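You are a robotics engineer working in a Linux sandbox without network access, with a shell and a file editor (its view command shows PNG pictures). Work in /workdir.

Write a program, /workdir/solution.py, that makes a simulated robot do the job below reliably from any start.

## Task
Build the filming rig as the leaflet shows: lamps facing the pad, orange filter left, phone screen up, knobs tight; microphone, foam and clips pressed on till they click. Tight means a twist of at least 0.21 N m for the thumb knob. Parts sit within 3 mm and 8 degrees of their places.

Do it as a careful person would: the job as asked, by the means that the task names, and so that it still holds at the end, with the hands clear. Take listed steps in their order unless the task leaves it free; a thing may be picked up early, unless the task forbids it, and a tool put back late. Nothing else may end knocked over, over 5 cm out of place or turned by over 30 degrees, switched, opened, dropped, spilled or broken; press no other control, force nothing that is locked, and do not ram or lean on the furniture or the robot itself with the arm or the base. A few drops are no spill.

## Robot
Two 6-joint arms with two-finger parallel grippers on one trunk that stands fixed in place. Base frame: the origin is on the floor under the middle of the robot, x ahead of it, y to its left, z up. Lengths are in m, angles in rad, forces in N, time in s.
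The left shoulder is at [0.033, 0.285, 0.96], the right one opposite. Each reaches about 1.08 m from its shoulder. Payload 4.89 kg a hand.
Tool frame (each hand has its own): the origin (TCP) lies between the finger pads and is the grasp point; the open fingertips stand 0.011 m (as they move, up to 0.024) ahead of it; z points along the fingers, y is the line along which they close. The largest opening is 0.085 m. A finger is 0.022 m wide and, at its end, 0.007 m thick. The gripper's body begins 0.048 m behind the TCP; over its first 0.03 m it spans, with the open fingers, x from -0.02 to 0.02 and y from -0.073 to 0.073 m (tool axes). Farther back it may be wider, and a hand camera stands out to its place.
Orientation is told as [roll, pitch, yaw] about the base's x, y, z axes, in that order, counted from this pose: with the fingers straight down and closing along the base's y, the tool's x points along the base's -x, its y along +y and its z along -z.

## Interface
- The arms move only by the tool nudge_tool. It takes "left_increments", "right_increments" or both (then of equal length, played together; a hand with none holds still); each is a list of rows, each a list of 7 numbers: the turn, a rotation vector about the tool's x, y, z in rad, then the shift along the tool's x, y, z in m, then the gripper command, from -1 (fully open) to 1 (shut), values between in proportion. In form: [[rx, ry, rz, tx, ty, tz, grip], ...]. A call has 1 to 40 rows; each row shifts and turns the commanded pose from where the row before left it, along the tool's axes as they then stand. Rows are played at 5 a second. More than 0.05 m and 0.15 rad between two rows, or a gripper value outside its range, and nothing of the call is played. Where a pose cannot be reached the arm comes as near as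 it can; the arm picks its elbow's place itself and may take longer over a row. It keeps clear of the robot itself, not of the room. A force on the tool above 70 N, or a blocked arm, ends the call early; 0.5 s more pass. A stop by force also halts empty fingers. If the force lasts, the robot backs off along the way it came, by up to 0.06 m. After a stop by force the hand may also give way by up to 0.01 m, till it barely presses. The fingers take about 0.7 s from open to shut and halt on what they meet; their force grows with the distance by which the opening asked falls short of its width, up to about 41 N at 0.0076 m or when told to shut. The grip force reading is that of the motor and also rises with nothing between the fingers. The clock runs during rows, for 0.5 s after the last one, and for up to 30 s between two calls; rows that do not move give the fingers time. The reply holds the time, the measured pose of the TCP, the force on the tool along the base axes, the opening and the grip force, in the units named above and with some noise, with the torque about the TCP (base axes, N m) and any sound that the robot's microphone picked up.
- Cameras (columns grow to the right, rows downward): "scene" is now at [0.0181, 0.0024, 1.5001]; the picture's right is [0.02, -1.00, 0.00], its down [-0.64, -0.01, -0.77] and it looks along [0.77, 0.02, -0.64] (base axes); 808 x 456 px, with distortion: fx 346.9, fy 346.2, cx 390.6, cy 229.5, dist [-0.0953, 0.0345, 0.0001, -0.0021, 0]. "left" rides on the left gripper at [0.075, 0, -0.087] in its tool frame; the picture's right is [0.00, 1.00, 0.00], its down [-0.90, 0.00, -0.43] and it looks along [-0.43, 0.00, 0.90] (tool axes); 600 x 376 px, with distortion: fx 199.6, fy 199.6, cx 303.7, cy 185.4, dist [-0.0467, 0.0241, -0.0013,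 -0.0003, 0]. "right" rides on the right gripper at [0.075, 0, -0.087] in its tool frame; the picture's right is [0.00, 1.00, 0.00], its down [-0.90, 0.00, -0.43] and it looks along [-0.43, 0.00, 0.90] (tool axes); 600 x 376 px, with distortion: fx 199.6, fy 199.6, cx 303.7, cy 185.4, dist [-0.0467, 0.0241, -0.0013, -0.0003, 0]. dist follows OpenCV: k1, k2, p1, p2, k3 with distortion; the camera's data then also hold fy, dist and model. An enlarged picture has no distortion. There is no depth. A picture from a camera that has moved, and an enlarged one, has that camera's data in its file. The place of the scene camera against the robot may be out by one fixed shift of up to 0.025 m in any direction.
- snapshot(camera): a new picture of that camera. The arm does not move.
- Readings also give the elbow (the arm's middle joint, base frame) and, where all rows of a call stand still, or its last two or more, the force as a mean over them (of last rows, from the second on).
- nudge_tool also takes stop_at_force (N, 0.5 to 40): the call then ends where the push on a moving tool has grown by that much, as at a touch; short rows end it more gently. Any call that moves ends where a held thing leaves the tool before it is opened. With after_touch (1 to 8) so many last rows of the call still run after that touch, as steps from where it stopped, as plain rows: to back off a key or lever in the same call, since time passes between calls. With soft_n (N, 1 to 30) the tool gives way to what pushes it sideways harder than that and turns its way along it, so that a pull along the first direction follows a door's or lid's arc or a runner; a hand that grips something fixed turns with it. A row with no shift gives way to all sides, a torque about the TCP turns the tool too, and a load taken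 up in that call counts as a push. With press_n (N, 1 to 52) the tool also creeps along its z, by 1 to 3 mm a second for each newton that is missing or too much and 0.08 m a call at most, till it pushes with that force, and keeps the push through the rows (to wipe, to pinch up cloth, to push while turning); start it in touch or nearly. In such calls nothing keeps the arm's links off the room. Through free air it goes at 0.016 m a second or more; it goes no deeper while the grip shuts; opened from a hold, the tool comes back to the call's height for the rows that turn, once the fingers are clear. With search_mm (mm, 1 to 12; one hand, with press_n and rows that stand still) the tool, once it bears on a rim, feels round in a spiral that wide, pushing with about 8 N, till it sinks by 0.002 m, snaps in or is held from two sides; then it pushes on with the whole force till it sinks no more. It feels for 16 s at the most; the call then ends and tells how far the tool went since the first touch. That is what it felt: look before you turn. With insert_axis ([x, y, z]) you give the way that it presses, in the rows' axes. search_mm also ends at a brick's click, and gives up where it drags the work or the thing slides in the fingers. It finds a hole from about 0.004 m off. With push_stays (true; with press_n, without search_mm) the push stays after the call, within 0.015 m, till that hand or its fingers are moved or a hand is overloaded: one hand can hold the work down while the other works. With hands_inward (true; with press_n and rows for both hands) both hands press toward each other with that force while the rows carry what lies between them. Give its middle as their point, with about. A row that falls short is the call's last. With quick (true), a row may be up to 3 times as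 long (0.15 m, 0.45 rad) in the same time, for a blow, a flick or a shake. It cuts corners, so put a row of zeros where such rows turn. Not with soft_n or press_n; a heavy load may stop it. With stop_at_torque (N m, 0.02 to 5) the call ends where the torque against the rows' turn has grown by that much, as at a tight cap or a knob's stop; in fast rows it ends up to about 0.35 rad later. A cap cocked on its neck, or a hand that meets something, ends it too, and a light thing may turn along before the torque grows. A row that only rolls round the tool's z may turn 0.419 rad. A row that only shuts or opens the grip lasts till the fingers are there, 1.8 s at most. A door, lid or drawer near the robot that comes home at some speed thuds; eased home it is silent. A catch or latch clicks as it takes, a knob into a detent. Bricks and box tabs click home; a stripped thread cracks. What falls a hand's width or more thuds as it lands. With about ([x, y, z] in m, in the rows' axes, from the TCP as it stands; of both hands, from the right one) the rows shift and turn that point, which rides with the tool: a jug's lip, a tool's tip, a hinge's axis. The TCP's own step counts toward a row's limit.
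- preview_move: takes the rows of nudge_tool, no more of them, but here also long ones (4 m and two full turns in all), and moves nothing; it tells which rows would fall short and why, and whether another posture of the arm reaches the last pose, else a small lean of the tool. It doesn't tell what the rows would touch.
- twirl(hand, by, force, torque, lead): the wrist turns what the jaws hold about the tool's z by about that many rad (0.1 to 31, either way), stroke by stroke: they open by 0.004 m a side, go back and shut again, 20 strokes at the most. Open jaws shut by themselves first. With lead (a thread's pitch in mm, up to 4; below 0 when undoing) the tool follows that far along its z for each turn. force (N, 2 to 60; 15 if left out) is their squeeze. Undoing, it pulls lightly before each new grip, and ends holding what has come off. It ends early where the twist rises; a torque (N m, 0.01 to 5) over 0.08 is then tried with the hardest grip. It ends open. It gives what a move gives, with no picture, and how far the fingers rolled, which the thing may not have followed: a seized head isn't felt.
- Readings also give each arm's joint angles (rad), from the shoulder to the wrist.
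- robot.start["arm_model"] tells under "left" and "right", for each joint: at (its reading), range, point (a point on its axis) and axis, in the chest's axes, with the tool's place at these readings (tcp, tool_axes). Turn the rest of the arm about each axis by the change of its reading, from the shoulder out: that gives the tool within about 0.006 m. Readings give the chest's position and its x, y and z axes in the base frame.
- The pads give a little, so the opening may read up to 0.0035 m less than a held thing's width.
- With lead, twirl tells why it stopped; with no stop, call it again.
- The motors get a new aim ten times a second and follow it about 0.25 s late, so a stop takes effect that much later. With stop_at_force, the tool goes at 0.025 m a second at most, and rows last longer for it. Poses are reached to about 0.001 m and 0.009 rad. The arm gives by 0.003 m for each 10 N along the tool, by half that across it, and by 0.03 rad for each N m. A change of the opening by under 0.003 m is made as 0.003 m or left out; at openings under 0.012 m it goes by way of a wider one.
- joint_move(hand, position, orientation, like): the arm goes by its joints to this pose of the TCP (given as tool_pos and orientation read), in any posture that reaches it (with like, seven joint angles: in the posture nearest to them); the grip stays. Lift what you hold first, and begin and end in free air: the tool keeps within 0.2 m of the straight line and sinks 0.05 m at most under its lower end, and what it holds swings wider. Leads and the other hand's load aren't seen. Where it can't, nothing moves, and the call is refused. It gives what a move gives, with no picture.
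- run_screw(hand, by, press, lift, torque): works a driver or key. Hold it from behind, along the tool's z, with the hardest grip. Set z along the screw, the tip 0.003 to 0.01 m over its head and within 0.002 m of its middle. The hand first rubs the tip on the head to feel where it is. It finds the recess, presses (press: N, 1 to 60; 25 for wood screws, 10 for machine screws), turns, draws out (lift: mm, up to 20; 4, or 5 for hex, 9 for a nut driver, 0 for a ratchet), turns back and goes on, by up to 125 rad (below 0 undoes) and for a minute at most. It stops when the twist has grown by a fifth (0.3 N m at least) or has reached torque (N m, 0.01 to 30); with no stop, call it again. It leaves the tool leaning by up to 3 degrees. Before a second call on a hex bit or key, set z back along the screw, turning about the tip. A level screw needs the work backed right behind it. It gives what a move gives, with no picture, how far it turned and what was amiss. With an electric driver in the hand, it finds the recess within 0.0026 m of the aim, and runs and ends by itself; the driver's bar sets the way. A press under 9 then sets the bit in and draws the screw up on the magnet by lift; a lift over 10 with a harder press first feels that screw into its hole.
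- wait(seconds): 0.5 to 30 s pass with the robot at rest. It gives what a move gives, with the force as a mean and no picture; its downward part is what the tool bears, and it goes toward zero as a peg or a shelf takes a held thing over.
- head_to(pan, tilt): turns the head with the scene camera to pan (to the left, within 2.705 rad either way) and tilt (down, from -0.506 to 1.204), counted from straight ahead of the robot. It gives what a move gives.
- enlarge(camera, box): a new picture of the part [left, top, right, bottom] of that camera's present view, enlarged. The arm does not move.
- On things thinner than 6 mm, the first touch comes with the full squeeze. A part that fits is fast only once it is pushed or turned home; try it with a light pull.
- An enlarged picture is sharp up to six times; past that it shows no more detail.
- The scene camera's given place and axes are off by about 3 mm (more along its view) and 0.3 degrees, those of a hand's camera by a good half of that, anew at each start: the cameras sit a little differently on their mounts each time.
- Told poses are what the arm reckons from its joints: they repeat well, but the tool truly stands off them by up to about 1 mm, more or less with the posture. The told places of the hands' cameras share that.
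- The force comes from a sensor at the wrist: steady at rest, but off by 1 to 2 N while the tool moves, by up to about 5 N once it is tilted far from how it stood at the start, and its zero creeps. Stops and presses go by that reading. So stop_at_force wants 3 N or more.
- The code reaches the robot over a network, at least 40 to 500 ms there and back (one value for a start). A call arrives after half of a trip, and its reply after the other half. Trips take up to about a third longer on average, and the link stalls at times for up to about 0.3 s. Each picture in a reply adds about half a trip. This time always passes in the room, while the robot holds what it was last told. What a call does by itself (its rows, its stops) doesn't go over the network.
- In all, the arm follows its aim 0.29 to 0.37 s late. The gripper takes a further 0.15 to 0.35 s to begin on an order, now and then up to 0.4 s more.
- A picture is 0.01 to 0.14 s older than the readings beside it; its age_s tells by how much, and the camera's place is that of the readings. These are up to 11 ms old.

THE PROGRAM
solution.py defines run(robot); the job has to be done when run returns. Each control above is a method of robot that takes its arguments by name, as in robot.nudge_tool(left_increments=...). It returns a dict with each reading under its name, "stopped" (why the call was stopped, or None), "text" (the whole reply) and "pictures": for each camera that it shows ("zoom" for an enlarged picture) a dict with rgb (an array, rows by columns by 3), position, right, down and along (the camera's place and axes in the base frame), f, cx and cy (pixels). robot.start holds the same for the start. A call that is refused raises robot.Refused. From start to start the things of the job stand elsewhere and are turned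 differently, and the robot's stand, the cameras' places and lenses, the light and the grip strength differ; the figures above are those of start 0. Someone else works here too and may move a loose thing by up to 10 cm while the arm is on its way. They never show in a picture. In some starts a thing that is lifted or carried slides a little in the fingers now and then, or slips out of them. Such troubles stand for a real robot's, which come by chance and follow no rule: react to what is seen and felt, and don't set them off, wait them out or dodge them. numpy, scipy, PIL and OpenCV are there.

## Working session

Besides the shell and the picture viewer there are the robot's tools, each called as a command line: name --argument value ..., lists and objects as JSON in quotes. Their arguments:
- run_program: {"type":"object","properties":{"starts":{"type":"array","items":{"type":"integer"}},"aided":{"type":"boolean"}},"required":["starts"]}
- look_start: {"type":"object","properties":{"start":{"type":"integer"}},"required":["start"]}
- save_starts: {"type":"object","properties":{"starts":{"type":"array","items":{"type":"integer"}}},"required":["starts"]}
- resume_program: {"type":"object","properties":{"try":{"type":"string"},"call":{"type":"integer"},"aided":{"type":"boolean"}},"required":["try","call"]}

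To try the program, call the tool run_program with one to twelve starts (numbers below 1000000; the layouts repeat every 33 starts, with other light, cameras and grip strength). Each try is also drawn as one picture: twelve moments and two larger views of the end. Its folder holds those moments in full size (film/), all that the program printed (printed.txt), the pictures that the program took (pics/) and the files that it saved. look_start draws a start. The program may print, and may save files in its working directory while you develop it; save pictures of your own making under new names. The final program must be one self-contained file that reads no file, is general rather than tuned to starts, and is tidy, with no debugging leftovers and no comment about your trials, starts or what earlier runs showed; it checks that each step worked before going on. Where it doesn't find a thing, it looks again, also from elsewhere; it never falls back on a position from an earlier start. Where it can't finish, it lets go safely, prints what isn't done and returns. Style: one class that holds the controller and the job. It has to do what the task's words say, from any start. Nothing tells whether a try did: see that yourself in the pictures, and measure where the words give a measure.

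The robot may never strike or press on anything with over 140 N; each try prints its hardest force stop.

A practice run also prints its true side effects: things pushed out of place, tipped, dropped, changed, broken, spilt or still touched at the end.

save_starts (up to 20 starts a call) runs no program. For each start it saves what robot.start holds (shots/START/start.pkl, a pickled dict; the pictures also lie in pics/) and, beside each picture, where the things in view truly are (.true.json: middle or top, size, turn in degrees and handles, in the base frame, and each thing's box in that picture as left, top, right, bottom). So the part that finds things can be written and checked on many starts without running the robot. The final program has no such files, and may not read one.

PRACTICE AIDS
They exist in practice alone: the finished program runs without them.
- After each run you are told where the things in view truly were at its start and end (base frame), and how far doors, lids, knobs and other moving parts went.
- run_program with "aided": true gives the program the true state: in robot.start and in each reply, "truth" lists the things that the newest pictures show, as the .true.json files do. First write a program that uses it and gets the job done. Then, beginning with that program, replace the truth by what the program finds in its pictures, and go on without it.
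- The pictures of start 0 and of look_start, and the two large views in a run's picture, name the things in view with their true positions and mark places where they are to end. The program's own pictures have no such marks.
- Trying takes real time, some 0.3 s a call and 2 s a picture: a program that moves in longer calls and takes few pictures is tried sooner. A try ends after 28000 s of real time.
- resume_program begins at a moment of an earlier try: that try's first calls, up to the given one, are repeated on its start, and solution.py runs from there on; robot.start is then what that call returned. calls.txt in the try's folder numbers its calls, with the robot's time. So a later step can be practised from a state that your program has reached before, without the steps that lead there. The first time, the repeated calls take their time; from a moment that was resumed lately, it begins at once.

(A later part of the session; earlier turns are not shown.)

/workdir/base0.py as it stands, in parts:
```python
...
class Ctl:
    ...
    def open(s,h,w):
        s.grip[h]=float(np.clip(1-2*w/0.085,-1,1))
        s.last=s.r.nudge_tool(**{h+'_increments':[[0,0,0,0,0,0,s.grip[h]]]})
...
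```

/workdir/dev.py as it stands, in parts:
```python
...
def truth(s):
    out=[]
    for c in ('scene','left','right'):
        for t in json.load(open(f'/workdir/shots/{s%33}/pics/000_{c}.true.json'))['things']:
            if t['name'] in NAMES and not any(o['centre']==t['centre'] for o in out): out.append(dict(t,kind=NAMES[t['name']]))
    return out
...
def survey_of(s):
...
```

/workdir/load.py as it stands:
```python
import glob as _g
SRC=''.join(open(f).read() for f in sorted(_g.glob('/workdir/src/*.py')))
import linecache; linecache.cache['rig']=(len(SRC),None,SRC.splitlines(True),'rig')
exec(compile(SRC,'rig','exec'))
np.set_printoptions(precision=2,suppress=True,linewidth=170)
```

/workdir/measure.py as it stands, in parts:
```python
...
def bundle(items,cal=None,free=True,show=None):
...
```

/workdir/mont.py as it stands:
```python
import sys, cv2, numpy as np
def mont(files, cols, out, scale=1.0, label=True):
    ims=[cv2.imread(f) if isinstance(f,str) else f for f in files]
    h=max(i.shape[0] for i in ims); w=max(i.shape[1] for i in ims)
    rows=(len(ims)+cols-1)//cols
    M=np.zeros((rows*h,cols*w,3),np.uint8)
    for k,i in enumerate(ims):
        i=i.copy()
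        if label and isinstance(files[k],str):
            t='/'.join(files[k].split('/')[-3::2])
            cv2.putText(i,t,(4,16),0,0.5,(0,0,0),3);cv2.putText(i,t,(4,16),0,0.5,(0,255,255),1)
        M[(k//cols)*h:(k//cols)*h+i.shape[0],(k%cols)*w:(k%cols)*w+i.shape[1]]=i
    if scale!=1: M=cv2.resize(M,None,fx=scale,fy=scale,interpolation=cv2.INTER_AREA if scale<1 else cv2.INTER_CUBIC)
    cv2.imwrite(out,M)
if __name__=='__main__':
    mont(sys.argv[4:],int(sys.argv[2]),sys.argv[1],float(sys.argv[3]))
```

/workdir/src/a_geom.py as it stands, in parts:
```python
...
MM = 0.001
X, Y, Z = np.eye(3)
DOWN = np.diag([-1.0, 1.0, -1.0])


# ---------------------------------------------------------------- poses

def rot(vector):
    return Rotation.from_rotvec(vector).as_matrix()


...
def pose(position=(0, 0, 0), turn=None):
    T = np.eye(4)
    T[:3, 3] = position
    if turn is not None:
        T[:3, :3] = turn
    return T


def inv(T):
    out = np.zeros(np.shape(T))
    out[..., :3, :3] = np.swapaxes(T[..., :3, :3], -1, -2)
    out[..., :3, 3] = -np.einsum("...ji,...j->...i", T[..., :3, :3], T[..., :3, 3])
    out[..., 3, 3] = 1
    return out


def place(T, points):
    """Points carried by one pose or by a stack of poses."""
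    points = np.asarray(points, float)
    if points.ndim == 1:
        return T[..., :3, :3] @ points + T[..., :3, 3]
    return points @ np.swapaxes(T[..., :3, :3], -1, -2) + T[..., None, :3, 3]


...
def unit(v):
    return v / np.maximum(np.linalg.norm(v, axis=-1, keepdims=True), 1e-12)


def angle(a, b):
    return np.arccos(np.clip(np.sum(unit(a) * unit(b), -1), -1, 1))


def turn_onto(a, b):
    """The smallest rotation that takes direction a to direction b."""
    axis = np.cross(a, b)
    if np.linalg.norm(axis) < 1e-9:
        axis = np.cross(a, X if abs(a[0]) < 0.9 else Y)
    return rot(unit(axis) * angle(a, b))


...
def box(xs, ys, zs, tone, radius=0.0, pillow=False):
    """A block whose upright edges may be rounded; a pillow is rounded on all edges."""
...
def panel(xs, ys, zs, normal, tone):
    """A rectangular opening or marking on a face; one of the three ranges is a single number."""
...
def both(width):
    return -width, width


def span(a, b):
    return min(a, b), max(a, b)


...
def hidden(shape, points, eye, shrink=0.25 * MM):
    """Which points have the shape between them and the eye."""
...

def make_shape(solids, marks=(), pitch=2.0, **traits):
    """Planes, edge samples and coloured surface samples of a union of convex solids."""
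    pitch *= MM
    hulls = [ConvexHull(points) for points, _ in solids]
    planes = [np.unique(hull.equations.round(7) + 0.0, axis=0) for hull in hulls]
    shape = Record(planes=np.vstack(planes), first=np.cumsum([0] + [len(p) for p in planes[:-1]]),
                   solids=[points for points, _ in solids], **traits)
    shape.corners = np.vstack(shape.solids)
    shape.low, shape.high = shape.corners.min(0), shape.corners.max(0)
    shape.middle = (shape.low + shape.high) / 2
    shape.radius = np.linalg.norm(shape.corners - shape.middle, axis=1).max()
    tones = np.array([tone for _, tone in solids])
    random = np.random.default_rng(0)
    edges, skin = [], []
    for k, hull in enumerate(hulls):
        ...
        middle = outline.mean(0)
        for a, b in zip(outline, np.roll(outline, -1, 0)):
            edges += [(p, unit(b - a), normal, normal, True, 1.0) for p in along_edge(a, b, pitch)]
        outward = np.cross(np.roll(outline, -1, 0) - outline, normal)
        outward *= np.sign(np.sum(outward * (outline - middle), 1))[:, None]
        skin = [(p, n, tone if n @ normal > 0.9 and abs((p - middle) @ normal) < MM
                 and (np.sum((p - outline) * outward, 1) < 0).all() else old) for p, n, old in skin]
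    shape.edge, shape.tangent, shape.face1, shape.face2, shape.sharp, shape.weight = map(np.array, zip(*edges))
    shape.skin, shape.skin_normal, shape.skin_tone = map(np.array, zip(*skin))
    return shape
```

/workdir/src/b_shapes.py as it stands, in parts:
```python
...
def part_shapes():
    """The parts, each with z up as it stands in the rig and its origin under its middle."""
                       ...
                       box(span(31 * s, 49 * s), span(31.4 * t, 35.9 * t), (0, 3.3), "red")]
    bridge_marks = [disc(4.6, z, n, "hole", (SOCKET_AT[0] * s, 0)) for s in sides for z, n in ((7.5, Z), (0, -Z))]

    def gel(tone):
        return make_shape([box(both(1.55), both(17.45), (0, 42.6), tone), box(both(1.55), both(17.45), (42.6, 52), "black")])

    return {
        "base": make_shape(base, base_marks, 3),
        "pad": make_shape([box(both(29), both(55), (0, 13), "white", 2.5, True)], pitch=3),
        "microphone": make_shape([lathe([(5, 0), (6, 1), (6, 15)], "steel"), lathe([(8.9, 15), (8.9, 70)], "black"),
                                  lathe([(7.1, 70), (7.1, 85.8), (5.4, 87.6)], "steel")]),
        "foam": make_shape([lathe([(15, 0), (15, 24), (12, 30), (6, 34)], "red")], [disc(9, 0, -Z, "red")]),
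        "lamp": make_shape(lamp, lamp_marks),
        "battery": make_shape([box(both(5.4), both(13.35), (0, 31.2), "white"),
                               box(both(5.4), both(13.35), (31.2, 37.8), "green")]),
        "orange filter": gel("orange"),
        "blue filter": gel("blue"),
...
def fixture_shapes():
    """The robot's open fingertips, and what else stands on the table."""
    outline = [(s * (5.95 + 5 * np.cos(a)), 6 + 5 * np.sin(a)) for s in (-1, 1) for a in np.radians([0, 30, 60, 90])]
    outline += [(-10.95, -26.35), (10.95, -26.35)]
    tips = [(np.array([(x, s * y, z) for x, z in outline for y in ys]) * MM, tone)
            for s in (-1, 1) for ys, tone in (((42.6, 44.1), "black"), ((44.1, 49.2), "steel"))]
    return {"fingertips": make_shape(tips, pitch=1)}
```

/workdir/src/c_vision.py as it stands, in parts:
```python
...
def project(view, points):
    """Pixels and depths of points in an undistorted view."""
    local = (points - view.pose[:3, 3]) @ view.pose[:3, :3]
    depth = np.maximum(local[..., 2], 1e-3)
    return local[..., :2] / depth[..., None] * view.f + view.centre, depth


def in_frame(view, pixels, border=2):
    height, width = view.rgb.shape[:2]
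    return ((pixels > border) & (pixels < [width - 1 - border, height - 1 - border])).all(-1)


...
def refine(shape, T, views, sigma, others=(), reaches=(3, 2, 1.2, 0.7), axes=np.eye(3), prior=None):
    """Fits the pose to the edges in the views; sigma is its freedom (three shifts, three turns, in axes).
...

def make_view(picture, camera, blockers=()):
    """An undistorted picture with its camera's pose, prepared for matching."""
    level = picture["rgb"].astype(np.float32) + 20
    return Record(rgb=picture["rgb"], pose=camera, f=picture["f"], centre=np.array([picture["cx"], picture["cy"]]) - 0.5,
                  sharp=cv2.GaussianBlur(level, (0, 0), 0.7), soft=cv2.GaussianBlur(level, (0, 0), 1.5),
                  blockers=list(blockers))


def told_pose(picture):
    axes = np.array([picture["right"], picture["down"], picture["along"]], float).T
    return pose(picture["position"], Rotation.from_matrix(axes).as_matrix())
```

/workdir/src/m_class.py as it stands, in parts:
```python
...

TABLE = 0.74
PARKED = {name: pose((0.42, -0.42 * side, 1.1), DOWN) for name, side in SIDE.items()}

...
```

View /workdir/tmp/a.png

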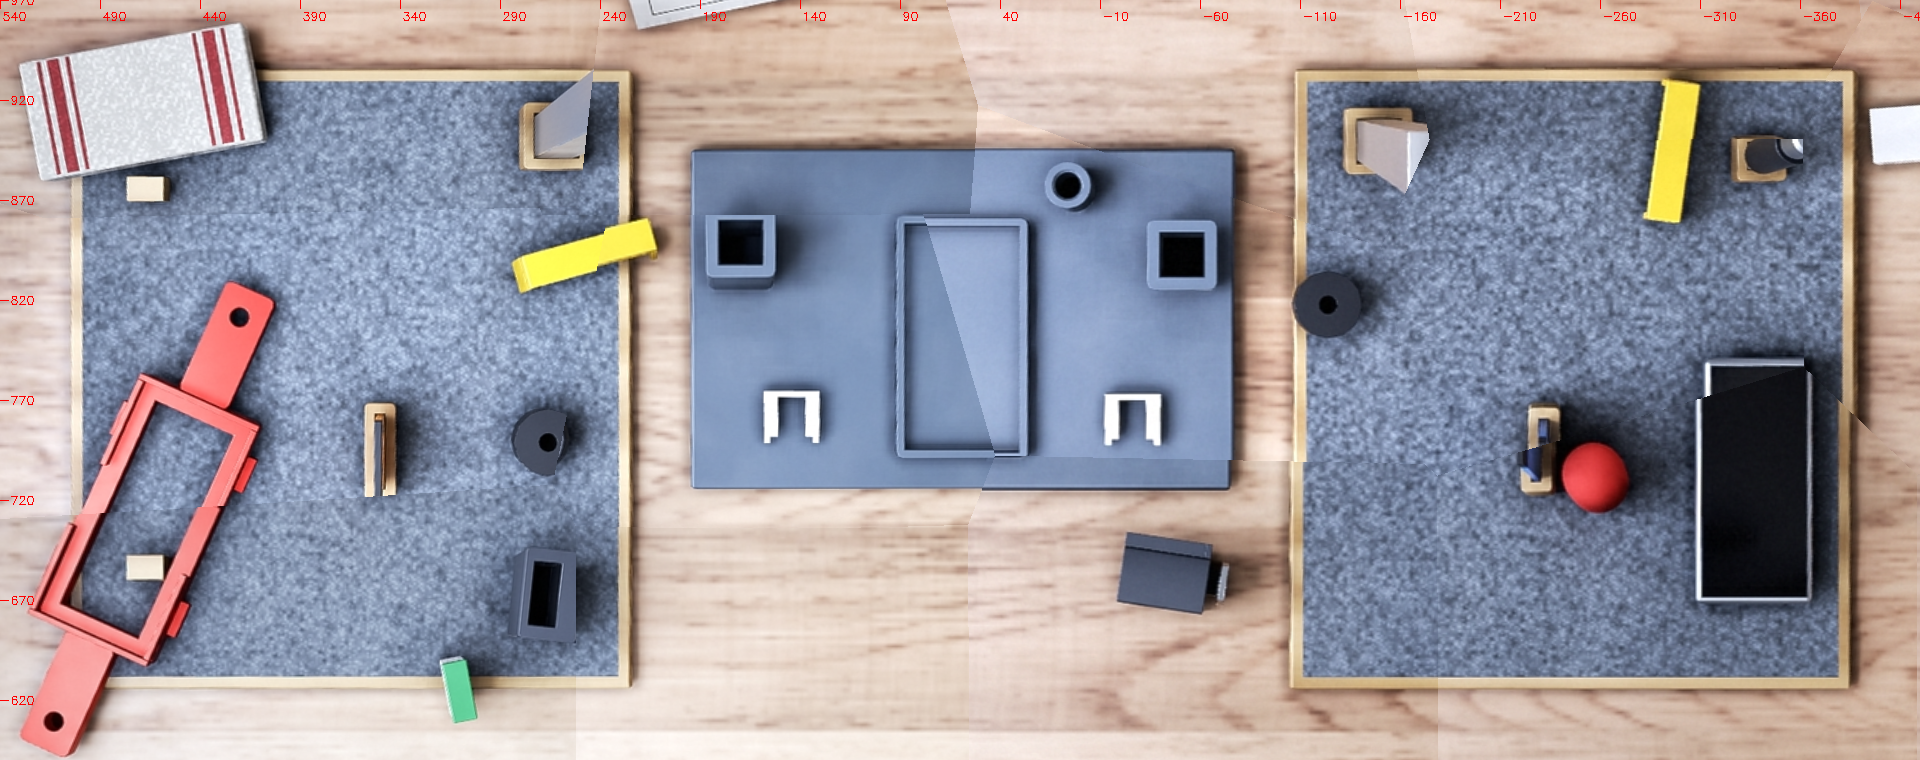

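```bash
cd /workdir && python - <<'E'
s=open('src/a_geom.py').read()
s=s.replace('''                   solids=[points for points, _ in solids], **traits)''','''                   solids=[points for points, _ in solids], pitch=pitch)''').replace("def make_shape(solids, marks=(), pitch=2.0, **traits):","def make_shape(solids, marks=(), pitch=2.0):")
s=s.replace('''    shape.skin, shape.skin_normal, shape.skin_tone = map(np.array, zip(*skin))
''','''    shape.skin, shape.skin_normal, shape.skin_tone = map(np.array, zip(*[(p, n, TONES.index(t)) for p, n, t in skin]))
''').replace('''DOWN = np.diag([-1.0, 1.0, -1.0])
''','''DOWN = np.diag([-1.0, 1.0, -1.0])
TABLE, MAT = 0.74, 0.748
TONES = ("red", "orange", "yellow", "green", "blue", "white", "dark", "black", "hole", "slate", "felt", "brass", "steel")
''')
open('src/a_geom.py','w').write(s)
s=open('src/m_class.py').read()
s=s.replace("TABLE = 0.74\n","")
open('src/m_class.py','w').write(s)
s=open('src/b_shapes.py').read()
s=s.replace('''    return {"fingertips": make_shape(tips, pitch=1)}''','''
    def stand(x, y, length, width, height):
        return box((x - length / 2, x + length / 2), (y - width / 2, y + width / 2), (8, 8 + height), "brass")

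    def tray(side, stands):
        stands += [stand(120, 100 * side, 33, 33, 16), stand(-35, 15 * side, 45, 15, 12)]
        return make_shape([box(both(155), both(140), (0, 8), "brass")] + stands, [panel(both(150), both(135), 8, Z, "felt")], 5)

    return {"fingertips": make_shape(tips, pitch=1),
            "left tray": tray(-1, [stand(x, 100, 12, 18, 10) for x in (-95, 95)]),
            "right tray": tray(1, [stand(110, -90, 26, 26, 14)] + [stand(x, -90, 12, 36, 8) for x in (-90, -10)])}''')
open('src/b_shapes.py','w').write(s)
s=open('src/c_vision.py').read()
a=s.index("def make_view"); b=s.index("def told_pose")
s=s[:a]+'''def tone_maps(level):
    """How well each pixel fits each of the TONES, from -1 to 1."""
    def within(value, low, high, blur):
        return np.clip(np.minimum(value - low, high - value) / blur, -1, 1)

    red, blue = (np.log((level[..., k] - 10) / (level[..., 1] - 10)) for k in (0, 2))
    light = level.max(2) - 20
    light /= max(np.percentile(light, 80), 120)
    grey = np.minimum(within(red, -0.3, 0.16, 0.06), within(blue, -0.1, 0.4, 0.06))
    cool = np.minimum(within(blue - red, 0.02, 0.7, 0.1), within(light, 0.25, 9, 0.15))
    fits = {
        "red": (within(red, 0.36, 9, 0.12), within(blue, -0.35, 9, 0.1)),
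        "orange": (within(red, 0.33, 1.1, 0.1), within(blue, -9, -0.55, 0.15)),
        "yellow": (within(red + blue, -9, -0.22, 0.15), within(red, -0.12, 0.33, 0.06)),
        "green": (within(red, -9, -0.22, 0.12), within(blue, -9, 0.0, 0.06)),
        "blue": (within(red, -9, -0.36, 0.12), within(blue, 0.05, 9, 0.06)),
        "white": (within(red - blue, -0.15, 0.14, 0.05), within(red, -0.1, 0.1, 0.04), within(light, 0.4, 9, 0.5)),
        "dark": (grey, within(light, -9, 0.66, 0.25)),
        "black": (grey, within(light, -9, 0.42, 0.25)),
        "hole": (within(light, -9, 0.25, 0.15),),
        "slate": (cool,),
        "felt": (cool,),
        "brass": (within(red - blue, 0.15, 9, 0.15),),
        "steel": (0.3 * within(red - blue, -0.3, 0.35, 0.1),),
    }
    return np.stack([np.min(fits[tone], 0) for tone in TONES], -1).astype(np.float16)


def grain_map(level):
    """The direction of clear edges at each pixel, as cosine and sine of twice its angle, weighted from 0 to 1."""
    dx, dy = (cv2.Sobel(level, -1, k, 1 - k) / level.mean(2, keepdims=True) / 8 for k in (1, 0))
    xx, yy, xy = (dx * dx).sum(2), (dy * dy).sum(2), (dx * dy).sum(2)
    grain = cv2.GaussianBlur(np.dstack([yy - xx, -2 * xy]), (0, 0), 1.2)
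    grain /= np.maximum(np.linalg.norm(grain, axis=2), cv2.GaussianBlur(xx + yy, (0, 0), 4) + 0.002)[..., None]
    return grain


def make_view(picture, camera, blockers=()):
    """An undistorted picture with its camera's pose, prepared for matching."""
    level = picture["rgb"].astype(np.float32) + 20
    view = Record(rgb=picture["rgb"], pose=camera, f=picture["f"], centre=np.array([picture["cx"], picture["cy"]]) - 0.5,
                  sharp=cv2.GaussianBlur(level, (0, 0), 0.7), soft=cv2.GaussianBlur(level, (0, 0), 1.5),
                  blockers=list(blockers), free=np.ones(level.shape[:2], np.uint8))
    view.tones, view.grain = tone_maps(view.sharp), grain_map(view.sharp)
    for shape, T in blockers:
        cover(view, shape.solids, T)
    return view


def cover(view, solids, T):
    """Marks the pixels that these solids account for."""
    for points in solids:
        pixels, depth = project(view, place(T, points))
        if depth.min() > 0.01:
            cv2.fillConvexPoly(view.free, cv2.convexHull(pixels.round().astype(np.int32)), 0)


'''+s[b:]
open('src/c_vision.py','w').write(s)
E
cat > src/e_find.py <<'E'


# ---------------------------------------------------------------- finding things

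def evidence(shape, poses, views, most=None):
    """How much of the pictures each pose of the shape accounts for, and the most that it could.

    Matching tones count by their area and matching edges by their length. With most, only that many
    samples are used and the shape may hide some of them.
    """
    def some(count):
        return np.linspace(0, count - 1, min(most or count, count)).astype(int)

    skin, edge = some(len(shape.skin)), some(len(shape.edge))
    area = (1.5 * shape.pitch) ** 2 * len(shape.skin) / len(skin)
    length = 6 * MM * shape.pitch * len(shape.edge) / len(edge)
    points = np.vstack([shape.skin[skin], shape.edge[edge]]).astype(np.float32)
    gained, possible, seen = np.zeros((3, len(poses)))
    for view in views:
        local = (inv(view.pose) @ poses).astype(np.float32)
        turn = np.swapaxes(local[:, :3, :3], 1, 2)
        at = points @ turn + local[:, None, :3, 3]
        rays = at[..., :2] / np.maximum(at[..., 2:], 0.01)
        pixels = rays * np.float32(view.f) + (view.centre + 0.5).astype(np.float32)
        shown = in_frame(view, pixels)
        if not shown.any():
            continue
        seen += shown.mean(1)
        column, row = np.moveaxis(np.where(shown[..., None], pixels, 0).astype(np.int32), -1, 0)
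        eyes = inv(local)[:, :3, 3]
        if not most:
            shown &= ~np.array([hidden(shape, points, eye) for eye in eyes])
        shown &= view.free[row, column] > 0
        sight, n = unit(eyes - shape.middle), len(skin)
        weight = area * np.maximum(sight @ shape.skin_normal[skin].T, 0) * shown[:, :n]
        gained += np.sum(weight * view.tones[row[:, :n], column[:, :n], shape.skin_tone[skin]], 1)
        possible += weight.sum(1)
        front1, front2 = (eyes @ face[edge].T - np.sum(face[edge] * shape.edge[edge], 1) for face in (shape.face1, shape.face2))
        outline = front1 * front2 < 0
        tangent = shape.tangent[edge].astype(np.float32) @ turn
        dx, dy = np.moveaxis(tangent[..., :2] - rays[:, n:] * tangent[..., 2:], -1, 0)
        size = dx * dx + dy * dy + 1e-6
        grain = view.grain[row[:, n:], column[:, n:]]
        weight = length * np.sqrt(size) * shape.weight[edge] * shown[:, n:] * (outline | shape.sharp[edge] & (front1 > 0))
        gained += np.sum(weight * ((grain[..., 0] * (dx * dx - dy * dy) + grain[..., 1] * 2 * dx * dy) / size - 0.25), 1)
        possible += 0.75 * weight.sum(1)
    return gained / np.maximum(seen, 1), possible / np.maximum(seen, 1)


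def likely_spots(shape, views, count, near=None):
    """Places on the table where the views show most of the shape's own tones."""
    low, high = ((0.5, -0.7), (1.15, 0.75)) if near is None else (near[:2] - 0.16, near[:2] + 0.16)
    cell = 2.5 * MM
    grid = np.stack(np.meshgrid(np.arange(low[0], high[0], cell), np.arange(low[1], high[1], cell), [MAT + 0.012],
                                indexing="ij"), -1)[:, :, 0]
    shares = np.bincount(shape.skin_tone, minlength=len(TONES)) / len(shape.skin)
    own = [k for k in np.flatnonzero(shares > 0.1) if TONES[k] != "steel"] or [TONES.index("steel")]
    total, seen = np.zeros((2,) + grid.shape[:2], np.float32)
    for view in views:
        pixels = project(view, grid)[0]
        shown = in_frame(view, pixels)
        column, row = pixels[shown].round().astype(int).T
        total[shown] += np.maximum(view.tones[row, column][:, own].max(1), 0) * view.free[row, column]
        seen += shown
    total = cv2.GaussianBlur(total / np.maximum(seen, 1), (0, 0), 0.4 * shape.radius / cell)
    spots = []
    while len(spots) < count and total.max() > 0.01:
        spots.append(grid[np.unravel_index(total.argmax(), total.shape)])
        total[np.linalg.norm(grid - spots[-1], axis=-1) < 0.8 * shape.radius] = 0
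    return spots


def resting(shape, turns, spots, ground):
    """Poses with these rotations that have their middles over the spots and rest at that height."""
    poses = np.tile(np.eye(4), (len(turns), 1, 1))
    poses[:, :3, :3] = turns
    poses[:, :2, 3] = (np.asarray(spots)[..., :3] - turns @ shape.middle)[:, :2]
    poses[:, 2, 3] = ground - (turns[:, 2] @ shape.corners.T).min(1)
    return poses


def ways_to_lie(ups, step):
    """Rotations that bring one of these directions of a shape upward, at every step of the compass."""
    return np.array([rot(Z * np.radians(yaw)) @ turn_onto(up, Z) for up in ups for yaw in range(0, 360, step)])


def climb(shape, poses, views, lean, keep):
    """Improves many first guesses by random trial, dropping the poorest as it goes; gives the best few."""
    random = np.random.default_rng(1)
    samples = 90 if shape.radius < 0.1 else 250
    for scale in (1, 0.7, 0.5, 0.35, 0.25, 0.15, 0.1):
        tries = int(np.clip(3000 / len(poses), 12, 80))
        moves = random.normal(size=(len(poses), tries, 6)) * scale * [0.006 + 0.1 * shape.radius, 0.006 + 0.1 * shape.radius,
                                                                      0.003, lean, lean, min(0.3, 0.015 / shape.radius)]
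        moves[:, 0] = 0
        trial = np.repeat(poses[:, None], tries, 1)
        middles = place(trial, shape.middle) + moves[..., :3]
        trial[..., :3, :3] = rot(moves[..., 3:].reshape(-1, 3)).reshape(-1, tries, 3, 3) @ trial[..., :3, :3]
        trial[..., :3, 3] = middles - trial[..., :3, :3] @ shape.middle
        scores = evidence(shape, trial.reshape(-1, 4, 4), views, samples)[0].reshape(-1, tries)
        order = np.argsort(-scores.max(1))[:max(keep, int(0.6 * len(poses)))]
        poses = trial[order, scores.argmax(1)[order]]
    return poses[:keep]


def showing(views, shape, T):
    """The views that show most of the shape at that pose."""
    shares = [in_frame(view, project(view, place(T, shape.edge[::5]))[0]).mean() for view in views]
    return [views[k] for k in np.argsort(shares)[::-1][:4] if shares[k] > 0.3 * max(shares)]


def best_fit(shape, guesses, views, lean=0.2, keep=8):
    """The pose that the views bear out best, starting from the guesses; with what it accounts for and its share."""
    fits = []
    for T in climb(shape, guesses, views, lean, keep):
        near = showing(views, shape, T)
        if near:
            T = refine(shape, T, near, [0.004] * 3 + [0.5 * lean + 0.003] * 2 + [0.1])[0]
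            gained, possible = evidence(shape, T[None], near)
            fits.append((T, gained[0], gained[0] / max(possible[0], 1e-9)))
    return max(fits, key=lambda fit: fit[1], default=(guesses[0], 0.0, 0.0))
E
cat > findtest.py <<'E'
from dev import *
SH={**part_shapes(),**fixture_shapes()}
UPS={'left tray':[Z],'right tray':[Z],'base':[Z],'bridge':[Z,-Z],'phone':[Z],'pad':[Z],'upright':[Z],'microphone':[Z,X],'orange filter':[Z,X],'blue filter':[Z,X],'clip':[Z,-Z,X],'foam':[Z,-Z,X],'battery':[Z,-Z,X,Y],'lamp':[Z,-Z,X,-X,Y,-Y],'knob':[Z,-Z,X]}
CNT={'upright':2,'clip':2,'battery':2,'lamp':2,'knob':2}
def find_all(V):
    out=[]
    for kind,ups in UPS.items():
        sh=SH[kind]
        for n in range(CNT.get(kind,1)):
            t0=time.time()
            big=kind.endswith('tray') or kind=='base'
            if kind.endswith('tray'):
                sp=[p for p in likely_spots(sh,V,4) if (p[1]>0.05)==(kind[0]=='l')]; R=np.array([rot(Z*a) for a in np.linspace(-.2,.2,9)])
            else:
                R=ways_to_lie(ups,15 if sh.radius>0.05 else 30); sp=likely_spots(sh,V,4)
            if kind=='upright': sp=[place(out[n][1],[.12,(-.1,.1)[n],0])]
            if kind=='microphone': sp.append(place(out[1][1],[.11,-.09,0]))
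            if kind.endswith('filter'): sp.append(place(out[int(kind[0]=='b')][1],[-.035,.015 if kind[0]=='b' else -.015,0]))
            G=np.concatenate([resting(sh,R,p,TABLE if big else MAT-.002) for p in sp])
            T,g,q=best_fit(sh,G,V,0 if big else 0.2)
            for v in V: cover(v,sh.solids[1:] if big else sh.solids,T)
            out.append((kind,T,q,time.time()-t0))
    return out
if __name__=='__main__':
  for s in map(int,sys.argv[1:]):
    V=survey_of(s); out=find_all(V); tr=truth(s); txt=[]
    for kind,T,q,dt in out:
        c=place(T,SH[kind].middle); m=[t for t in tr if t['kind']==kind]; tilt=np.degrees(angle(T[:3,2],Z))
        if not m: txt.append('%s %.2f'%(kind[:5],q)); continue
        t=min(m,key=lambda t:np.linalg.norm(c-t['centre'])); e=np.linalg.norm(c-t['centre'])*1000
        dy=(np.degrees(np.arctan2(T[1,0],T[0,0]))-t['yaw']+90)%180-90 if kind in('battery','clip','bridge','pad','phone') else (np.degrees(np.arctan2(T[1,0],T[0,0]))-t['yaw']+180)%360-180 if kind in('lamp','base') else 0
        bad=(e>4 or abs(tilt-t['tilt'])>6 or abs(dy)>6 and t['tilt']<45) and not(len(m)<CNT.get(kind,1) and e>50)
        txt.append('%s %.2f'%(kind[:5],q)+(' [!! e%.0f tilt %.0f/%d dy %.0f]'%(e,tilt,t['tilt'],dy) if bad else ''))
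    print(s,'t=%.0f'%sum(o[3] for o in out),', '.join(txt),flush=True)
    pickle.dump(out,open(f'data/f{s}.pkl','wb'))
E
export OMP_NUM_THREADS=1 OPENBLAS_NUM_THREADS=1; (python findtest.py 0 19 & python findtest.py 7 26; wait)
```

```text
7 t=75 left  0.56, right 0.63, base 0.87, bridg 0.81, phone 0.76 [!! e5 tilt 1/0 dy 0], pad 0.70 [!! e421 tilt 25/0 dy -25], uprig 0.45, uprig 0.44, micro 0.60, orang 0.45 [!! e572 tilt 13/0 dy 0], blue  0.36 [!! e342 tilt 22/0 dy 0], clip 0.89, clip 0.71, foam 0.98, batte 0.43 [!! e382 tilt 71/90 dy -30], batte 0.43 [!! e238 tilt 105/90 dy 40], lamp 0.28 [!! e470 tilt 166/90 dy 71], lamp 0.28 [!! e155 tilt 117/90 dy -134], knob 0.76 [!! e4 tilt 14/0 dy 0], knob 0.37
0 t=76 left  0.55, right 0.62, base 0.83, bridg 0.75 [!! e4 tilt 180/0 dy 0], phone 0.76, pad 0.62 [!! e516 tilt 20/0 dy 82], uprig 0.61, uprig 0.52 [!! e4 tilt 1/0 dy 0], micro 0.62, orang 0.51 [!! e4 tilt 5/0 dy 0], blue  0.59 [!! e4 tilt 9/0 dy 0], clip 0.87, clip 0.69 [!! e3 tilt 163/148 dy 0], foam 0.99, batte 0.59 [!! e497 tilt 75/0 dy -17], batte 0.46 [!! e228 tilt 96/0 dy 89], lamp 0.36 [!! e371 tilt 96/0 dy -58], lamp 0.31 [!! e34 tilt 89/0 dy -162], knob 0.83, knob 0.44
26 t=77 left  -0.01, right 0.70, base 0.81 [!! e5 tilt 0/0 dy -0], bridg 0.81, phone 0.79 [!! e5 tilt 3/0 dy -0], pad 0.55, uprig -0.16 [!! e513 tilt 7/0 dy 0], uprig 0.47 [!! e4 tilt 0/0 dy 0], micro 0.60 [!! e6 tilt 1/0 dy 0], orang 0.05 [!! e562 tilt 21/0 dy 0], blue  0.56 [!! e3 tilt 7/0 dy 0], clip 0.83, clip 0.81, foam 0.95 [!! e4 tilt 86/90 dy 0], batte 0.81 [!! e4 tilt 91/90 dy -72], batte 0.79 [!! e4 tilt 87/90 dy 48], lamp 0.56, lamp 0.32 [!! e21 tilt 106/0 dy -26], knob 0.81, knob 0.80
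19 t=77 left  0.65, right 0.66, base 0.89, bridg 0.75, phone 0.75, pad 0.72 [!! e275 tilt 6/0 dy -84], uprig 0.45, uprig 0.51, micro 0.22 [!! e151 tilt 97/0 dy 0], orang 0.49 [!! e582 tilt 30/0 dy 0], blue  0.44 [!! e4 tilt 9/0 dy 0], clip 0.95, clip 0.91, foam 0.71 [!! e8 tilt 175/0 dy 0], batte 0.48 [!! e338 tilt 124/0 dy -33], batte 0.42 [!! e62 tilt 84/0 dy 20], lamp 0.35 [!! e22 tilt 92/0 dy -180], lamp 0.28 [!! e399 tilt 99/90 dy -65], knob 0.79, knob 0.49
```

```bash
cd /workdir && cat >> dev.py <<'E'
def toneview(v):
    col={'red':(0,0,255),'orange':(0,128,255),'yellow':(0,255,255),'green':(0,255,0),'blue':(255,0,0),'white':(255,255,255),'dark':(160,0,160),'hole':(0,0,0)}
    im=np.full(v.rgb.shape,110.)
    for t,c in col.items():
        a=np.clip(v.tones[...,TONES.index(t)].astype(float),0,1)[...,None]; im=im*(1-a)+a*np.array(c)
    return im.astype(np.uint8)
def grainview(v):
    g=v.grain; h=np.dstack([(np.arctan2(g[...,1],g[...,0])+np.pi)*90/np.pi,np.full(g.shape[:2],255),np.linalg.norm(g,axis=2)*255]).astype(np.uint8); return cv2.cvtColor(h,cv2.COLOR_HSV2BGR)
E
python - <<'E'
from dev import *
V=survey_of(19); W=survey_of(7); ims=[]
for v in (V[3],V[11],W[8],W[9]): ims+=[v.rgb[...,::-1].copy(),toneview(v),grainview(v)]
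mont(ims,3,'tmp/a.png',.9)
E
```

```text
(no output)
```

View /workdir/tmp/a.png

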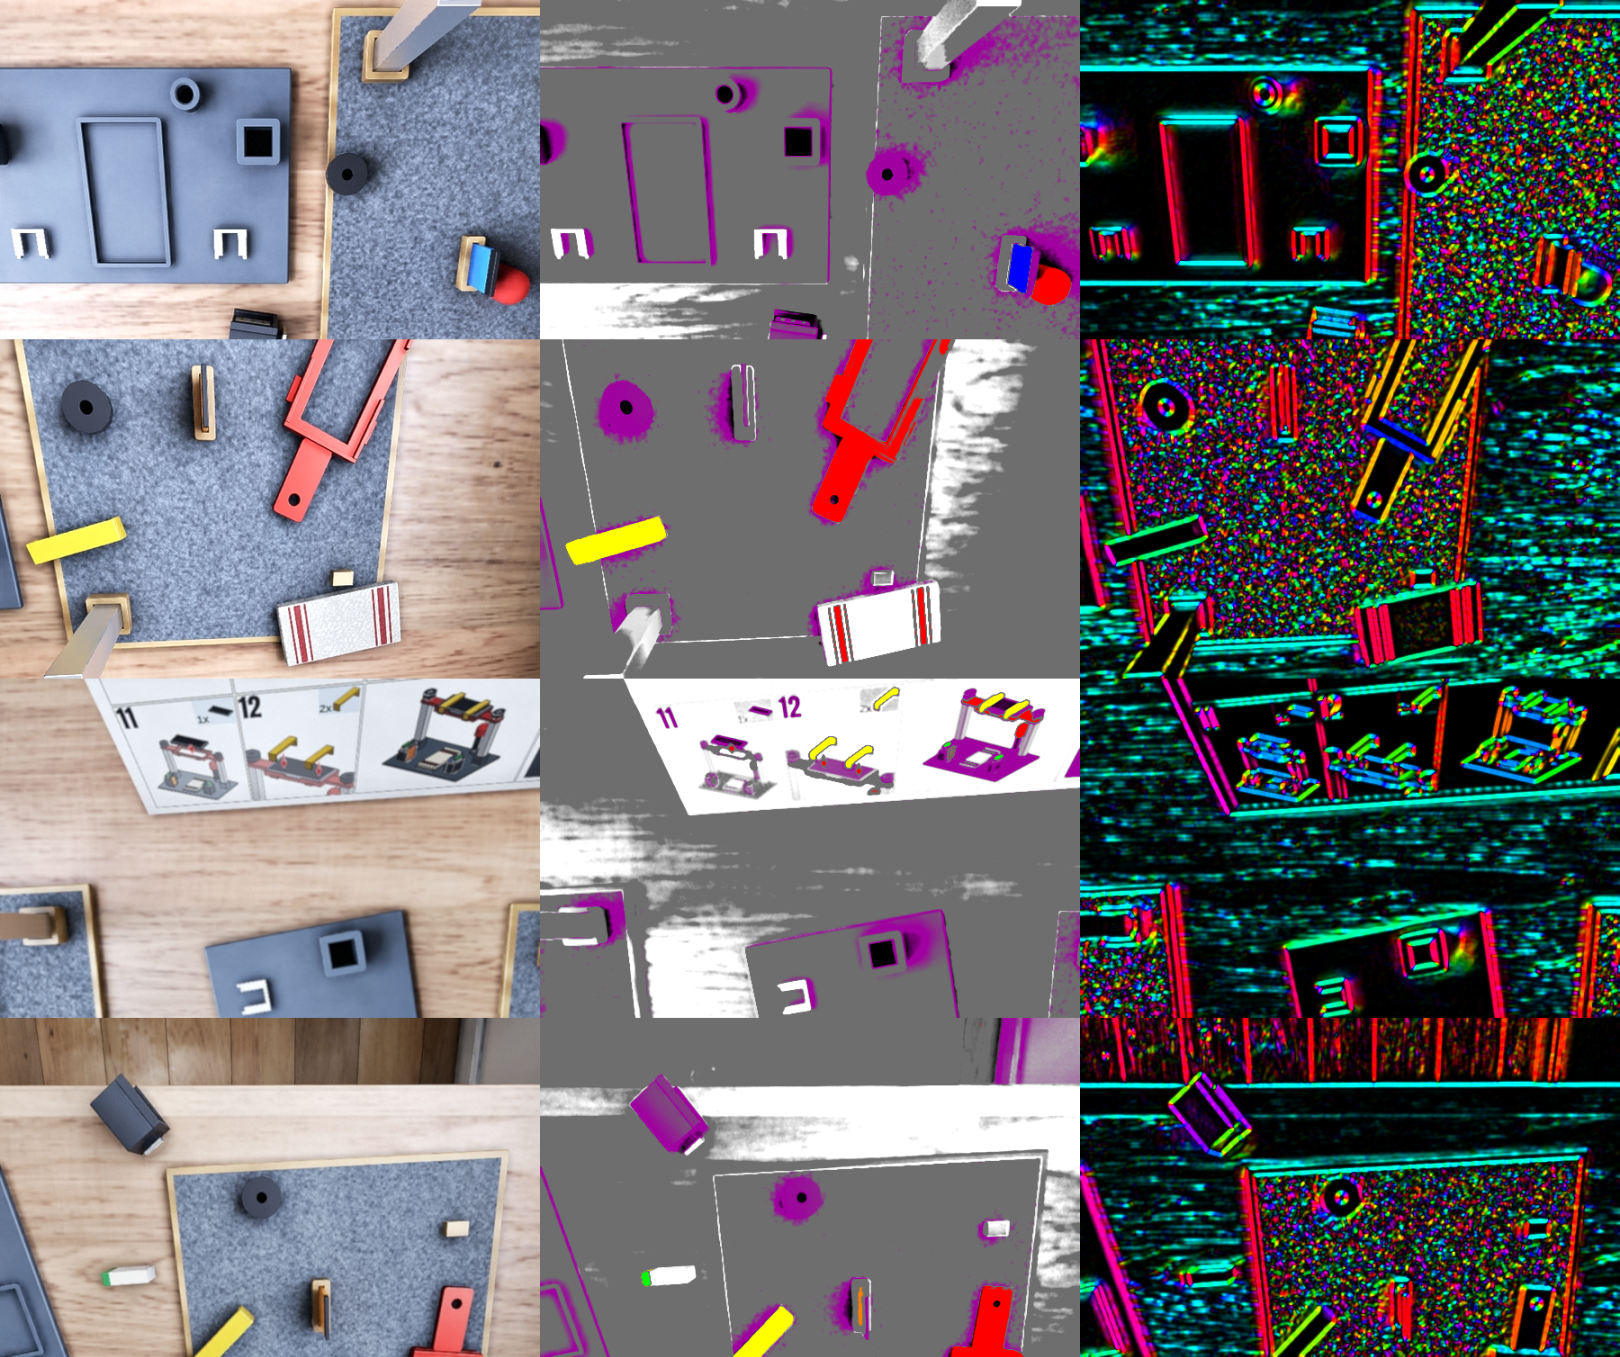

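```bash
cd /workdir && python - <<'E'
from dev import *
from scipy.optimize import least_squares
for s,px in ((7,[(351,194),(456,190),(347,116),(457,112.5)]),(26,[(342,169),(459,171),(341.5,84),(465,88.5)])):
    p=pickle.load(open(f'shots/{s}/start.pkl','rb'))['pictures']['scene']; C=told_pose(p)
    K=np.array([[p['f'],0,p['cx']],[0,p['fy'],p['cy']],[0,0,1]]); x=cv2.undistortPoints(np.array([px],float),K,np.array(p['dist']))[:,0] if 0 else cv2.undistortPoints(np.array(px,float)[:,None],K,np.array(p['dist']))[:,0]
    def f(q):
        T=pose((q[0],q[1],.74),rot(Z*q[2])@rot(Y*q[3])); P=place(inv(C)@T,[(0,q[4]/2,0),(0,-q[4]/2,0),(0,q[4]/2,q[4]*.707),(0,-q[4]/2,q[4]*.707)])
        return ((P[:,:2]/P[:,2:]-x)*p['f']).ravel()
    r=least_squares(f,[1,0,0,.3,.42]); print(s,r.x.round(3).tolist(),r.fun)
# pad stripes
C=pickle.load(open('tmp/close.pkl','rb')); Ts,E=pickle.load(open('tmp/bundle.pkl','rb'))
p=C[2]['pad'][0]; v=make_view(p,told_pose(p)@E['2l']); ys=np.arange(-58,58,.5)
P=np.stack(np.broadcast_arrays(np.arange(-15,15)[:,None],ys[None],13.),-1)*MM
im=cv2.remap(v.rgb,project(v,place(Ts[11],P.reshape(-1,3)))[0].reshape(30,-1,2).astype(np.float32),None,1).mean(0)
red=np.log(im[:,0]/im[:,1]); m=red>red.max()*.35; print(ys[1:][m[1:]!=m[:-1]]-.25,red.max())
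ims=[cv2.imread(f'shots/{s}/pics/000_scene.png')[90:290,250:560] for s in (19,3,15,22,30,12)]
mont(ims,3,'tmp/a.png',2)
E
```

```text
7 [1.031, -0.075, 0.05, 0.5, 0.422] [ 0.34 -0.03  0.17 -0.15 -0.43 -0.37 -0.04  0.54]
26 [1.133, 0.129, 0.083, 0.361, 0.422] [ 1.52  0.07 -1.08  1.58 -0.23  0.07 -0.16 -1.58]
[-45.75 -43.75 -40.75 -34.75 -31.75 -29.75  30.25  32.25  35.25  41.25  44.25  46.25] 0.967865518170672
```

View /workdir/tmp/a.png

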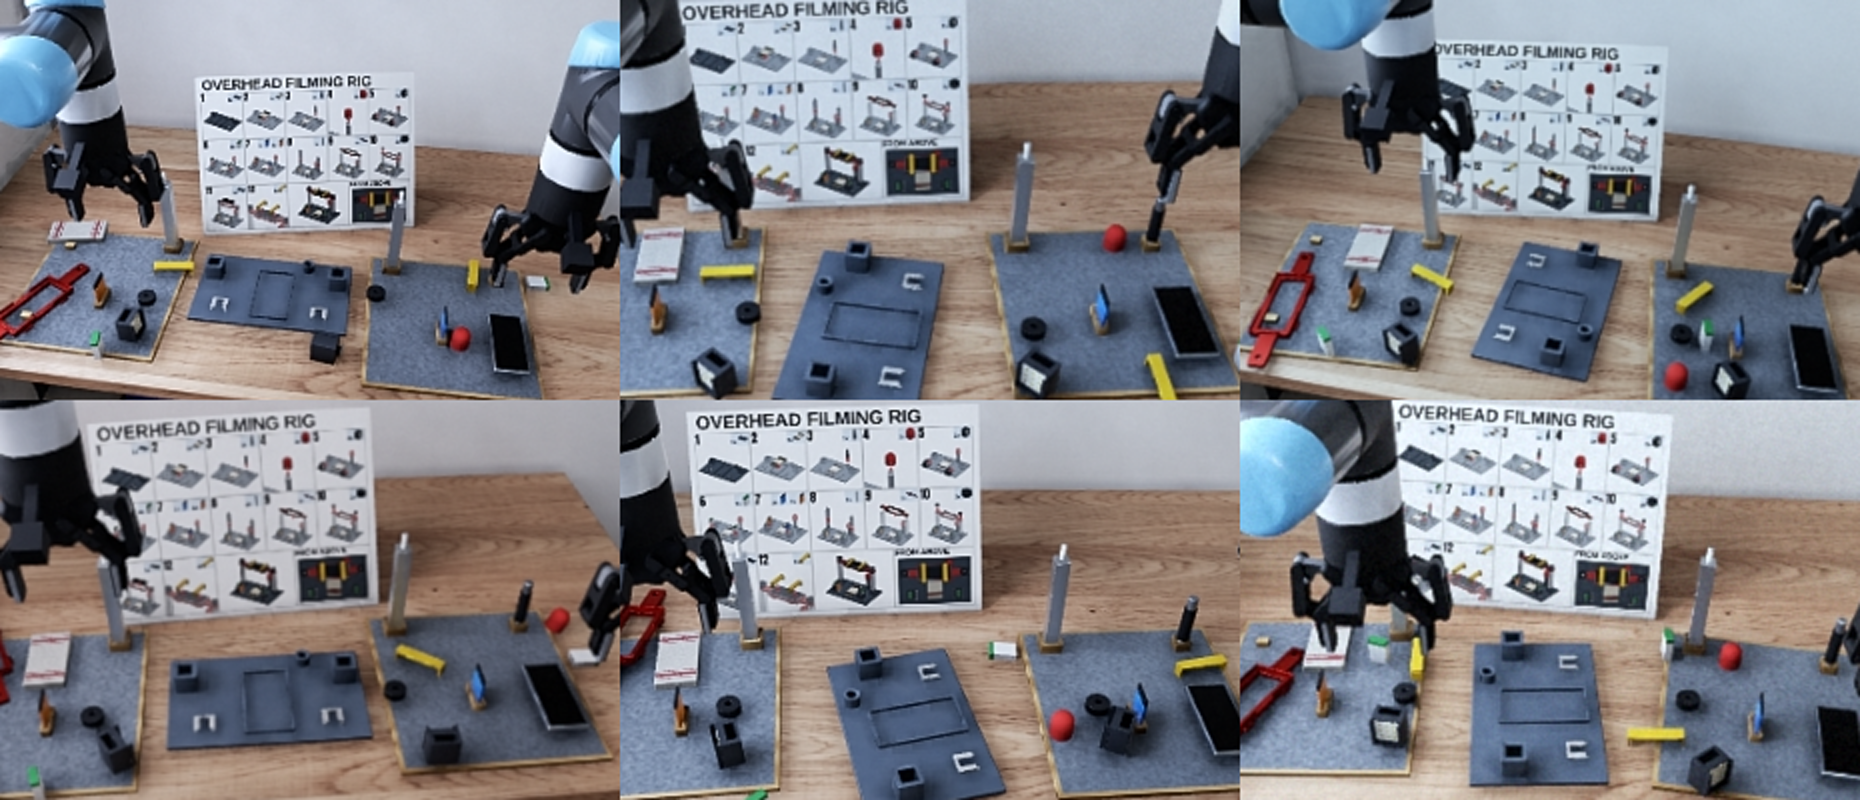

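```bash
cd /workdir && python - <<'E'
s=open('src/b_shapes.py').read()
s=s.replace('''"pad": make_shape([box(both(29), both(55), (0, 13), "white", 2.5, True)], pitch=3),''','''"pad": make_shape([box(both(29.1), both(55.2), (0, 13), "white", 2.5, True)],
                          [panel(both(27), span(35 * s, 41 * s), 13, Z, "red") for s in sides], 3),''')
s=s.replace('''    return {"fingertips": make_shape(tips, pitch=1),
''','''    wedge = np.array([(x, y, z) for x, z in ((0, 0), (125, 269), (200, 0)) for y in both(211)]) * MM
    return {"fingertips": make_shape(tips, pitch=1), "leaflet": make_shape([(wedge, "white")], pitch=10),
''')
open('src/b_shapes.py','w').write(s)
s=open('src/c_vision.py').read()
s=s.replace('''"white": (within(red - blue, -0.15, 0.14, 0.05), within(red, -0.1, 0.1, 0.04), within(light, 0.4, 9, 0.5)),''','''"white": (within(red - blue, -0.15, 0.14, 0.08), within(red, -0.1, 0.1, 0.06), 0.6 * within(light, 0.4, 9, 0.4)),''')
open('src/c_vision.py','w').write(s)
s=open('src/e_find.py').read()
a=s.index("def likely_spots"); b=s.index("def resting")
s=s[:a]+'''def likely_spots(views, tone, size, area, count):
    """Places within the area (lowest and highest x, y) where the views show a patch of that tone and size."""
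    cell = 2.5 * MM
    grid = np.stack(np.meshgrid(np.arange(area[0][0], area[1][0], cell), np.arange(area[0][1], area[1][1], cell),
                                [MAT + 0.015], indexing="ij"), -1)[:, :, 0]
    total, seen = np.zeros((2,) + grid.shape[:2], np.float32)
    for view in views:
        pixels = project(view, grid)[0]
        shown = in_frame(view, pixels)
        column, row = pixels[shown].round().astype(int).T
        total[shown] += np.maximum(view.tones[row, column, TONES.index(tone)], 0) * view.free[row, column]
        seen += shown
    total = cv2.GaussianBlur(total / np.maximum(seen, 1), (0, 0), 0.4 * size / cell)
    spots, least = [], max(0.15 * total.max(), 0.002)
    while len(spots) < count and total.max() > least:
        spots.append(grid[np.unravel_index(total.argmax(), total.shape)])
        total[np.linalg.norm(grid - spots[-1], axis=-1) < size] = 0
    return spots


'''+s[b:]
a=s.index("    for view in views:\n        local = (inv"); b=s.index("def likely_spots")
body=s[a:b]
body=body.replace('''        local = (inv(view.pose) @ poses).astype(np.float32)
''','''        middles, depth = project(view, place(poses, shape.middle))
        near = in_frame(view, middles, -0.6 * view.f * shape.radius / depth[:, None])
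        if not near.any():
            continue
        local = (inv(view.pose) @ poses[near]).astype(np.float32)
''').replace('''        if not shown.any():
            continue
        seen += shown''','''        seen[near] += shown''').replace("gained += ","gained[near] += ").replace("possible += ","possible[near] += ")
s=s[:a]+body+s[b:]
open('src/e_find.py','w').write(s)
s=open('src/c_vision.py').read()
s=s.replace("return ((pixels > border) & (pixels < [width - 1 - border, height - 1 - border])).all(-1)","""inside = (pixels > border) & (pixels + border < np.array([width - 1, height - 1], np.float32))
    return inside[..., 0] & inside[..., 1]""")
open('src/c_vision.py','w').write(s)
s=open('findtest.py').read()
a=s.index("def find_all"); b=s.index("if __name__")
s=s[:a]+'''SIG={'base':'slate','bridge':'red','phone':'black','pad':'red','upright':'steel','microphone':'black','orange filter':'orange','blue filter':'blue','clip':'yellow','foam':'red','battery':'green','lamp':'dark','knob':'dark'}
def find_all(V):
    out=[]
    def add(kind,G,lean):
        t0=time.time(); sh=SH[kind]; T,g,q=best_fit(sh,G,V,lean)
        for v in V: cover(v,sh.solids[1:] if kind=='base' or kind.endswith('tray') else sh.solids,T)
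        out.append((kind,T,q,time.time()-t0)); return T
    R=np.array([rot(Z*a) for a in np.linspace(-.2,.2,5)])
    for kind,ar in (('left tray',((.6,.15),(1.05,.65))),('right tray',((.6,-.55),(1.05,-.05)))):
        add(kind,np.concatenate([resting(SH[kind],R,p,TABLE) for p in likely_spots(V,'felt',.1,ar,4)]),0)
    c=np.array([o[1][:3,3] for o in out]); mid=c.mean(0)
    area=(c.min(0)[:2]-[.22,.3],c.max(0)[:2]+[.28,.3])
    add('leaflet',np.concatenate([resting(SH['leaflet'],R,mid+[dx,dy,0],TABLE) for dx in (.29,.35,.41) for dy in (-.1,-.03,.04,.1)]),0)
    for kind,ups in list(UPS.items())[2:]:
        sh=SH[kind]
        for n in range(CNT.get(kind,1)):
            R=ways_to_lie(ups,15 if sh.radius>0.05 else 30); sp=likely_spots(V,SIG[kind],0.8*sh.radius,area,4)
            if kind=='upright': sp=[place(out[n][1],[.12,(-.1,.1)[n],0])]
            if kind=='microphone': sp.append(place(out[1][1],[.11,-.09,0]))
            if kind.endswith('filter'): sp.append(place(out[int(kind[0]=='b')][1],[-.035,.015 if kind[0]=='b' else -.015,0]))
            G=np.concatenate([resting(sh,R,p,TABLE if kind=='base' else MAT-.002) for p in sp])
            add(kind,G,0 if kind=='base' else 0.2)
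    return out
'''+s[b:].replace("(e>4 or","(e>6 or").replace("abs(tilt-t['tilt'])>6","abs(tilt-t['tilt'])>10")
open('findtest.py','w').write(s)
E
export OMP_NUM_THREADS=1 OPENBLAS_NUM_THREADS=1; (python findtest.py 0 19 & python findtest.py 7 26; wait)
```

```text
0 t=29 left  0.55, right 0.62, leafl 0.23, base 0.83, bridg 0.71, phone 0.75, pad 0.56, uprig 0.48, uprig 0.51, micro 0.61, orang 0.54, blue  0.46 [!! e8 tilt 15/0 dy 0], clip 0.87, clip 0.72 [!! e3 tilt 162/148 dy 0], foam 0.98, batte 0.67, batte 0.66, lamp 0.32 [!! e37 tilt 94/0 dy 43], lamp 0.34 [!! e230 tilt 89/0 dy 16], knob 0.83, knob 0.39
7 t=34 left  0.56, right 0.63, leafl 0.36, base 0.87, bridg 0.81, phone 0.76, pad 0.59, uprig 0.45, uprig 0.44, micro 0.58, orang 0.41, blue  0.37, clip 0.89, clip 0.72, foam 0.79 [!! e10 tilt 179/0 dy 0], batte 0.64, batte 0.51, lamp 0.35 [!! e458 tilt 78/90 dy -105], lamp 0.20 [!! e110 tilt 89/90 dy -14], knob 0.84, knob 0.50
19 t=27 left  0.65, right 0.66, leafl 0.31, base 0.89, bridg 0.76, phone 0.73, pad 0.55, uprig 0.45, uprig 0.15 [!! e46 tilt 50/0 dy 0], micro 0.35 [!! e149 tilt 101/0 dy 0], orang 0.50, blue  0.44, clip 0.93, clip 0.90, foam 0.71 [!! e10 tilt 180/0 dy 0], batte 0.70, batte 0.64, lamp 0.68 [!! e396 tilt 106/90 dy -11], lamp 0.31 [!! e253 tilt 104/90 dy -172], knob 0.78, knob 0.42
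26 t=25 left  0.56, right 0.70, leafl 0.00, base 0.81, bridg 0.82, phone 0.74 [!! e7 tilt 10/0 dy 1], pad 0.54, uprig 0.17 [!! e9 tilt 49/0 dy 0], uprig 0.49, micro 0.59, orang 0.23 [!! e2 tilt 10/0 dy 0], blue  0.62 [!! e9 tilt 4/0 dy 0], clip 0.83, clip 0.81, foam 0.94, batte 0.65, batte 0.65, lamp 0.34 [!! e21 tilt 124/0 dy 92], lamp 0.30 [!! e18 tilt 103/0 dy -29], knob 0.81, knob 0.62
```

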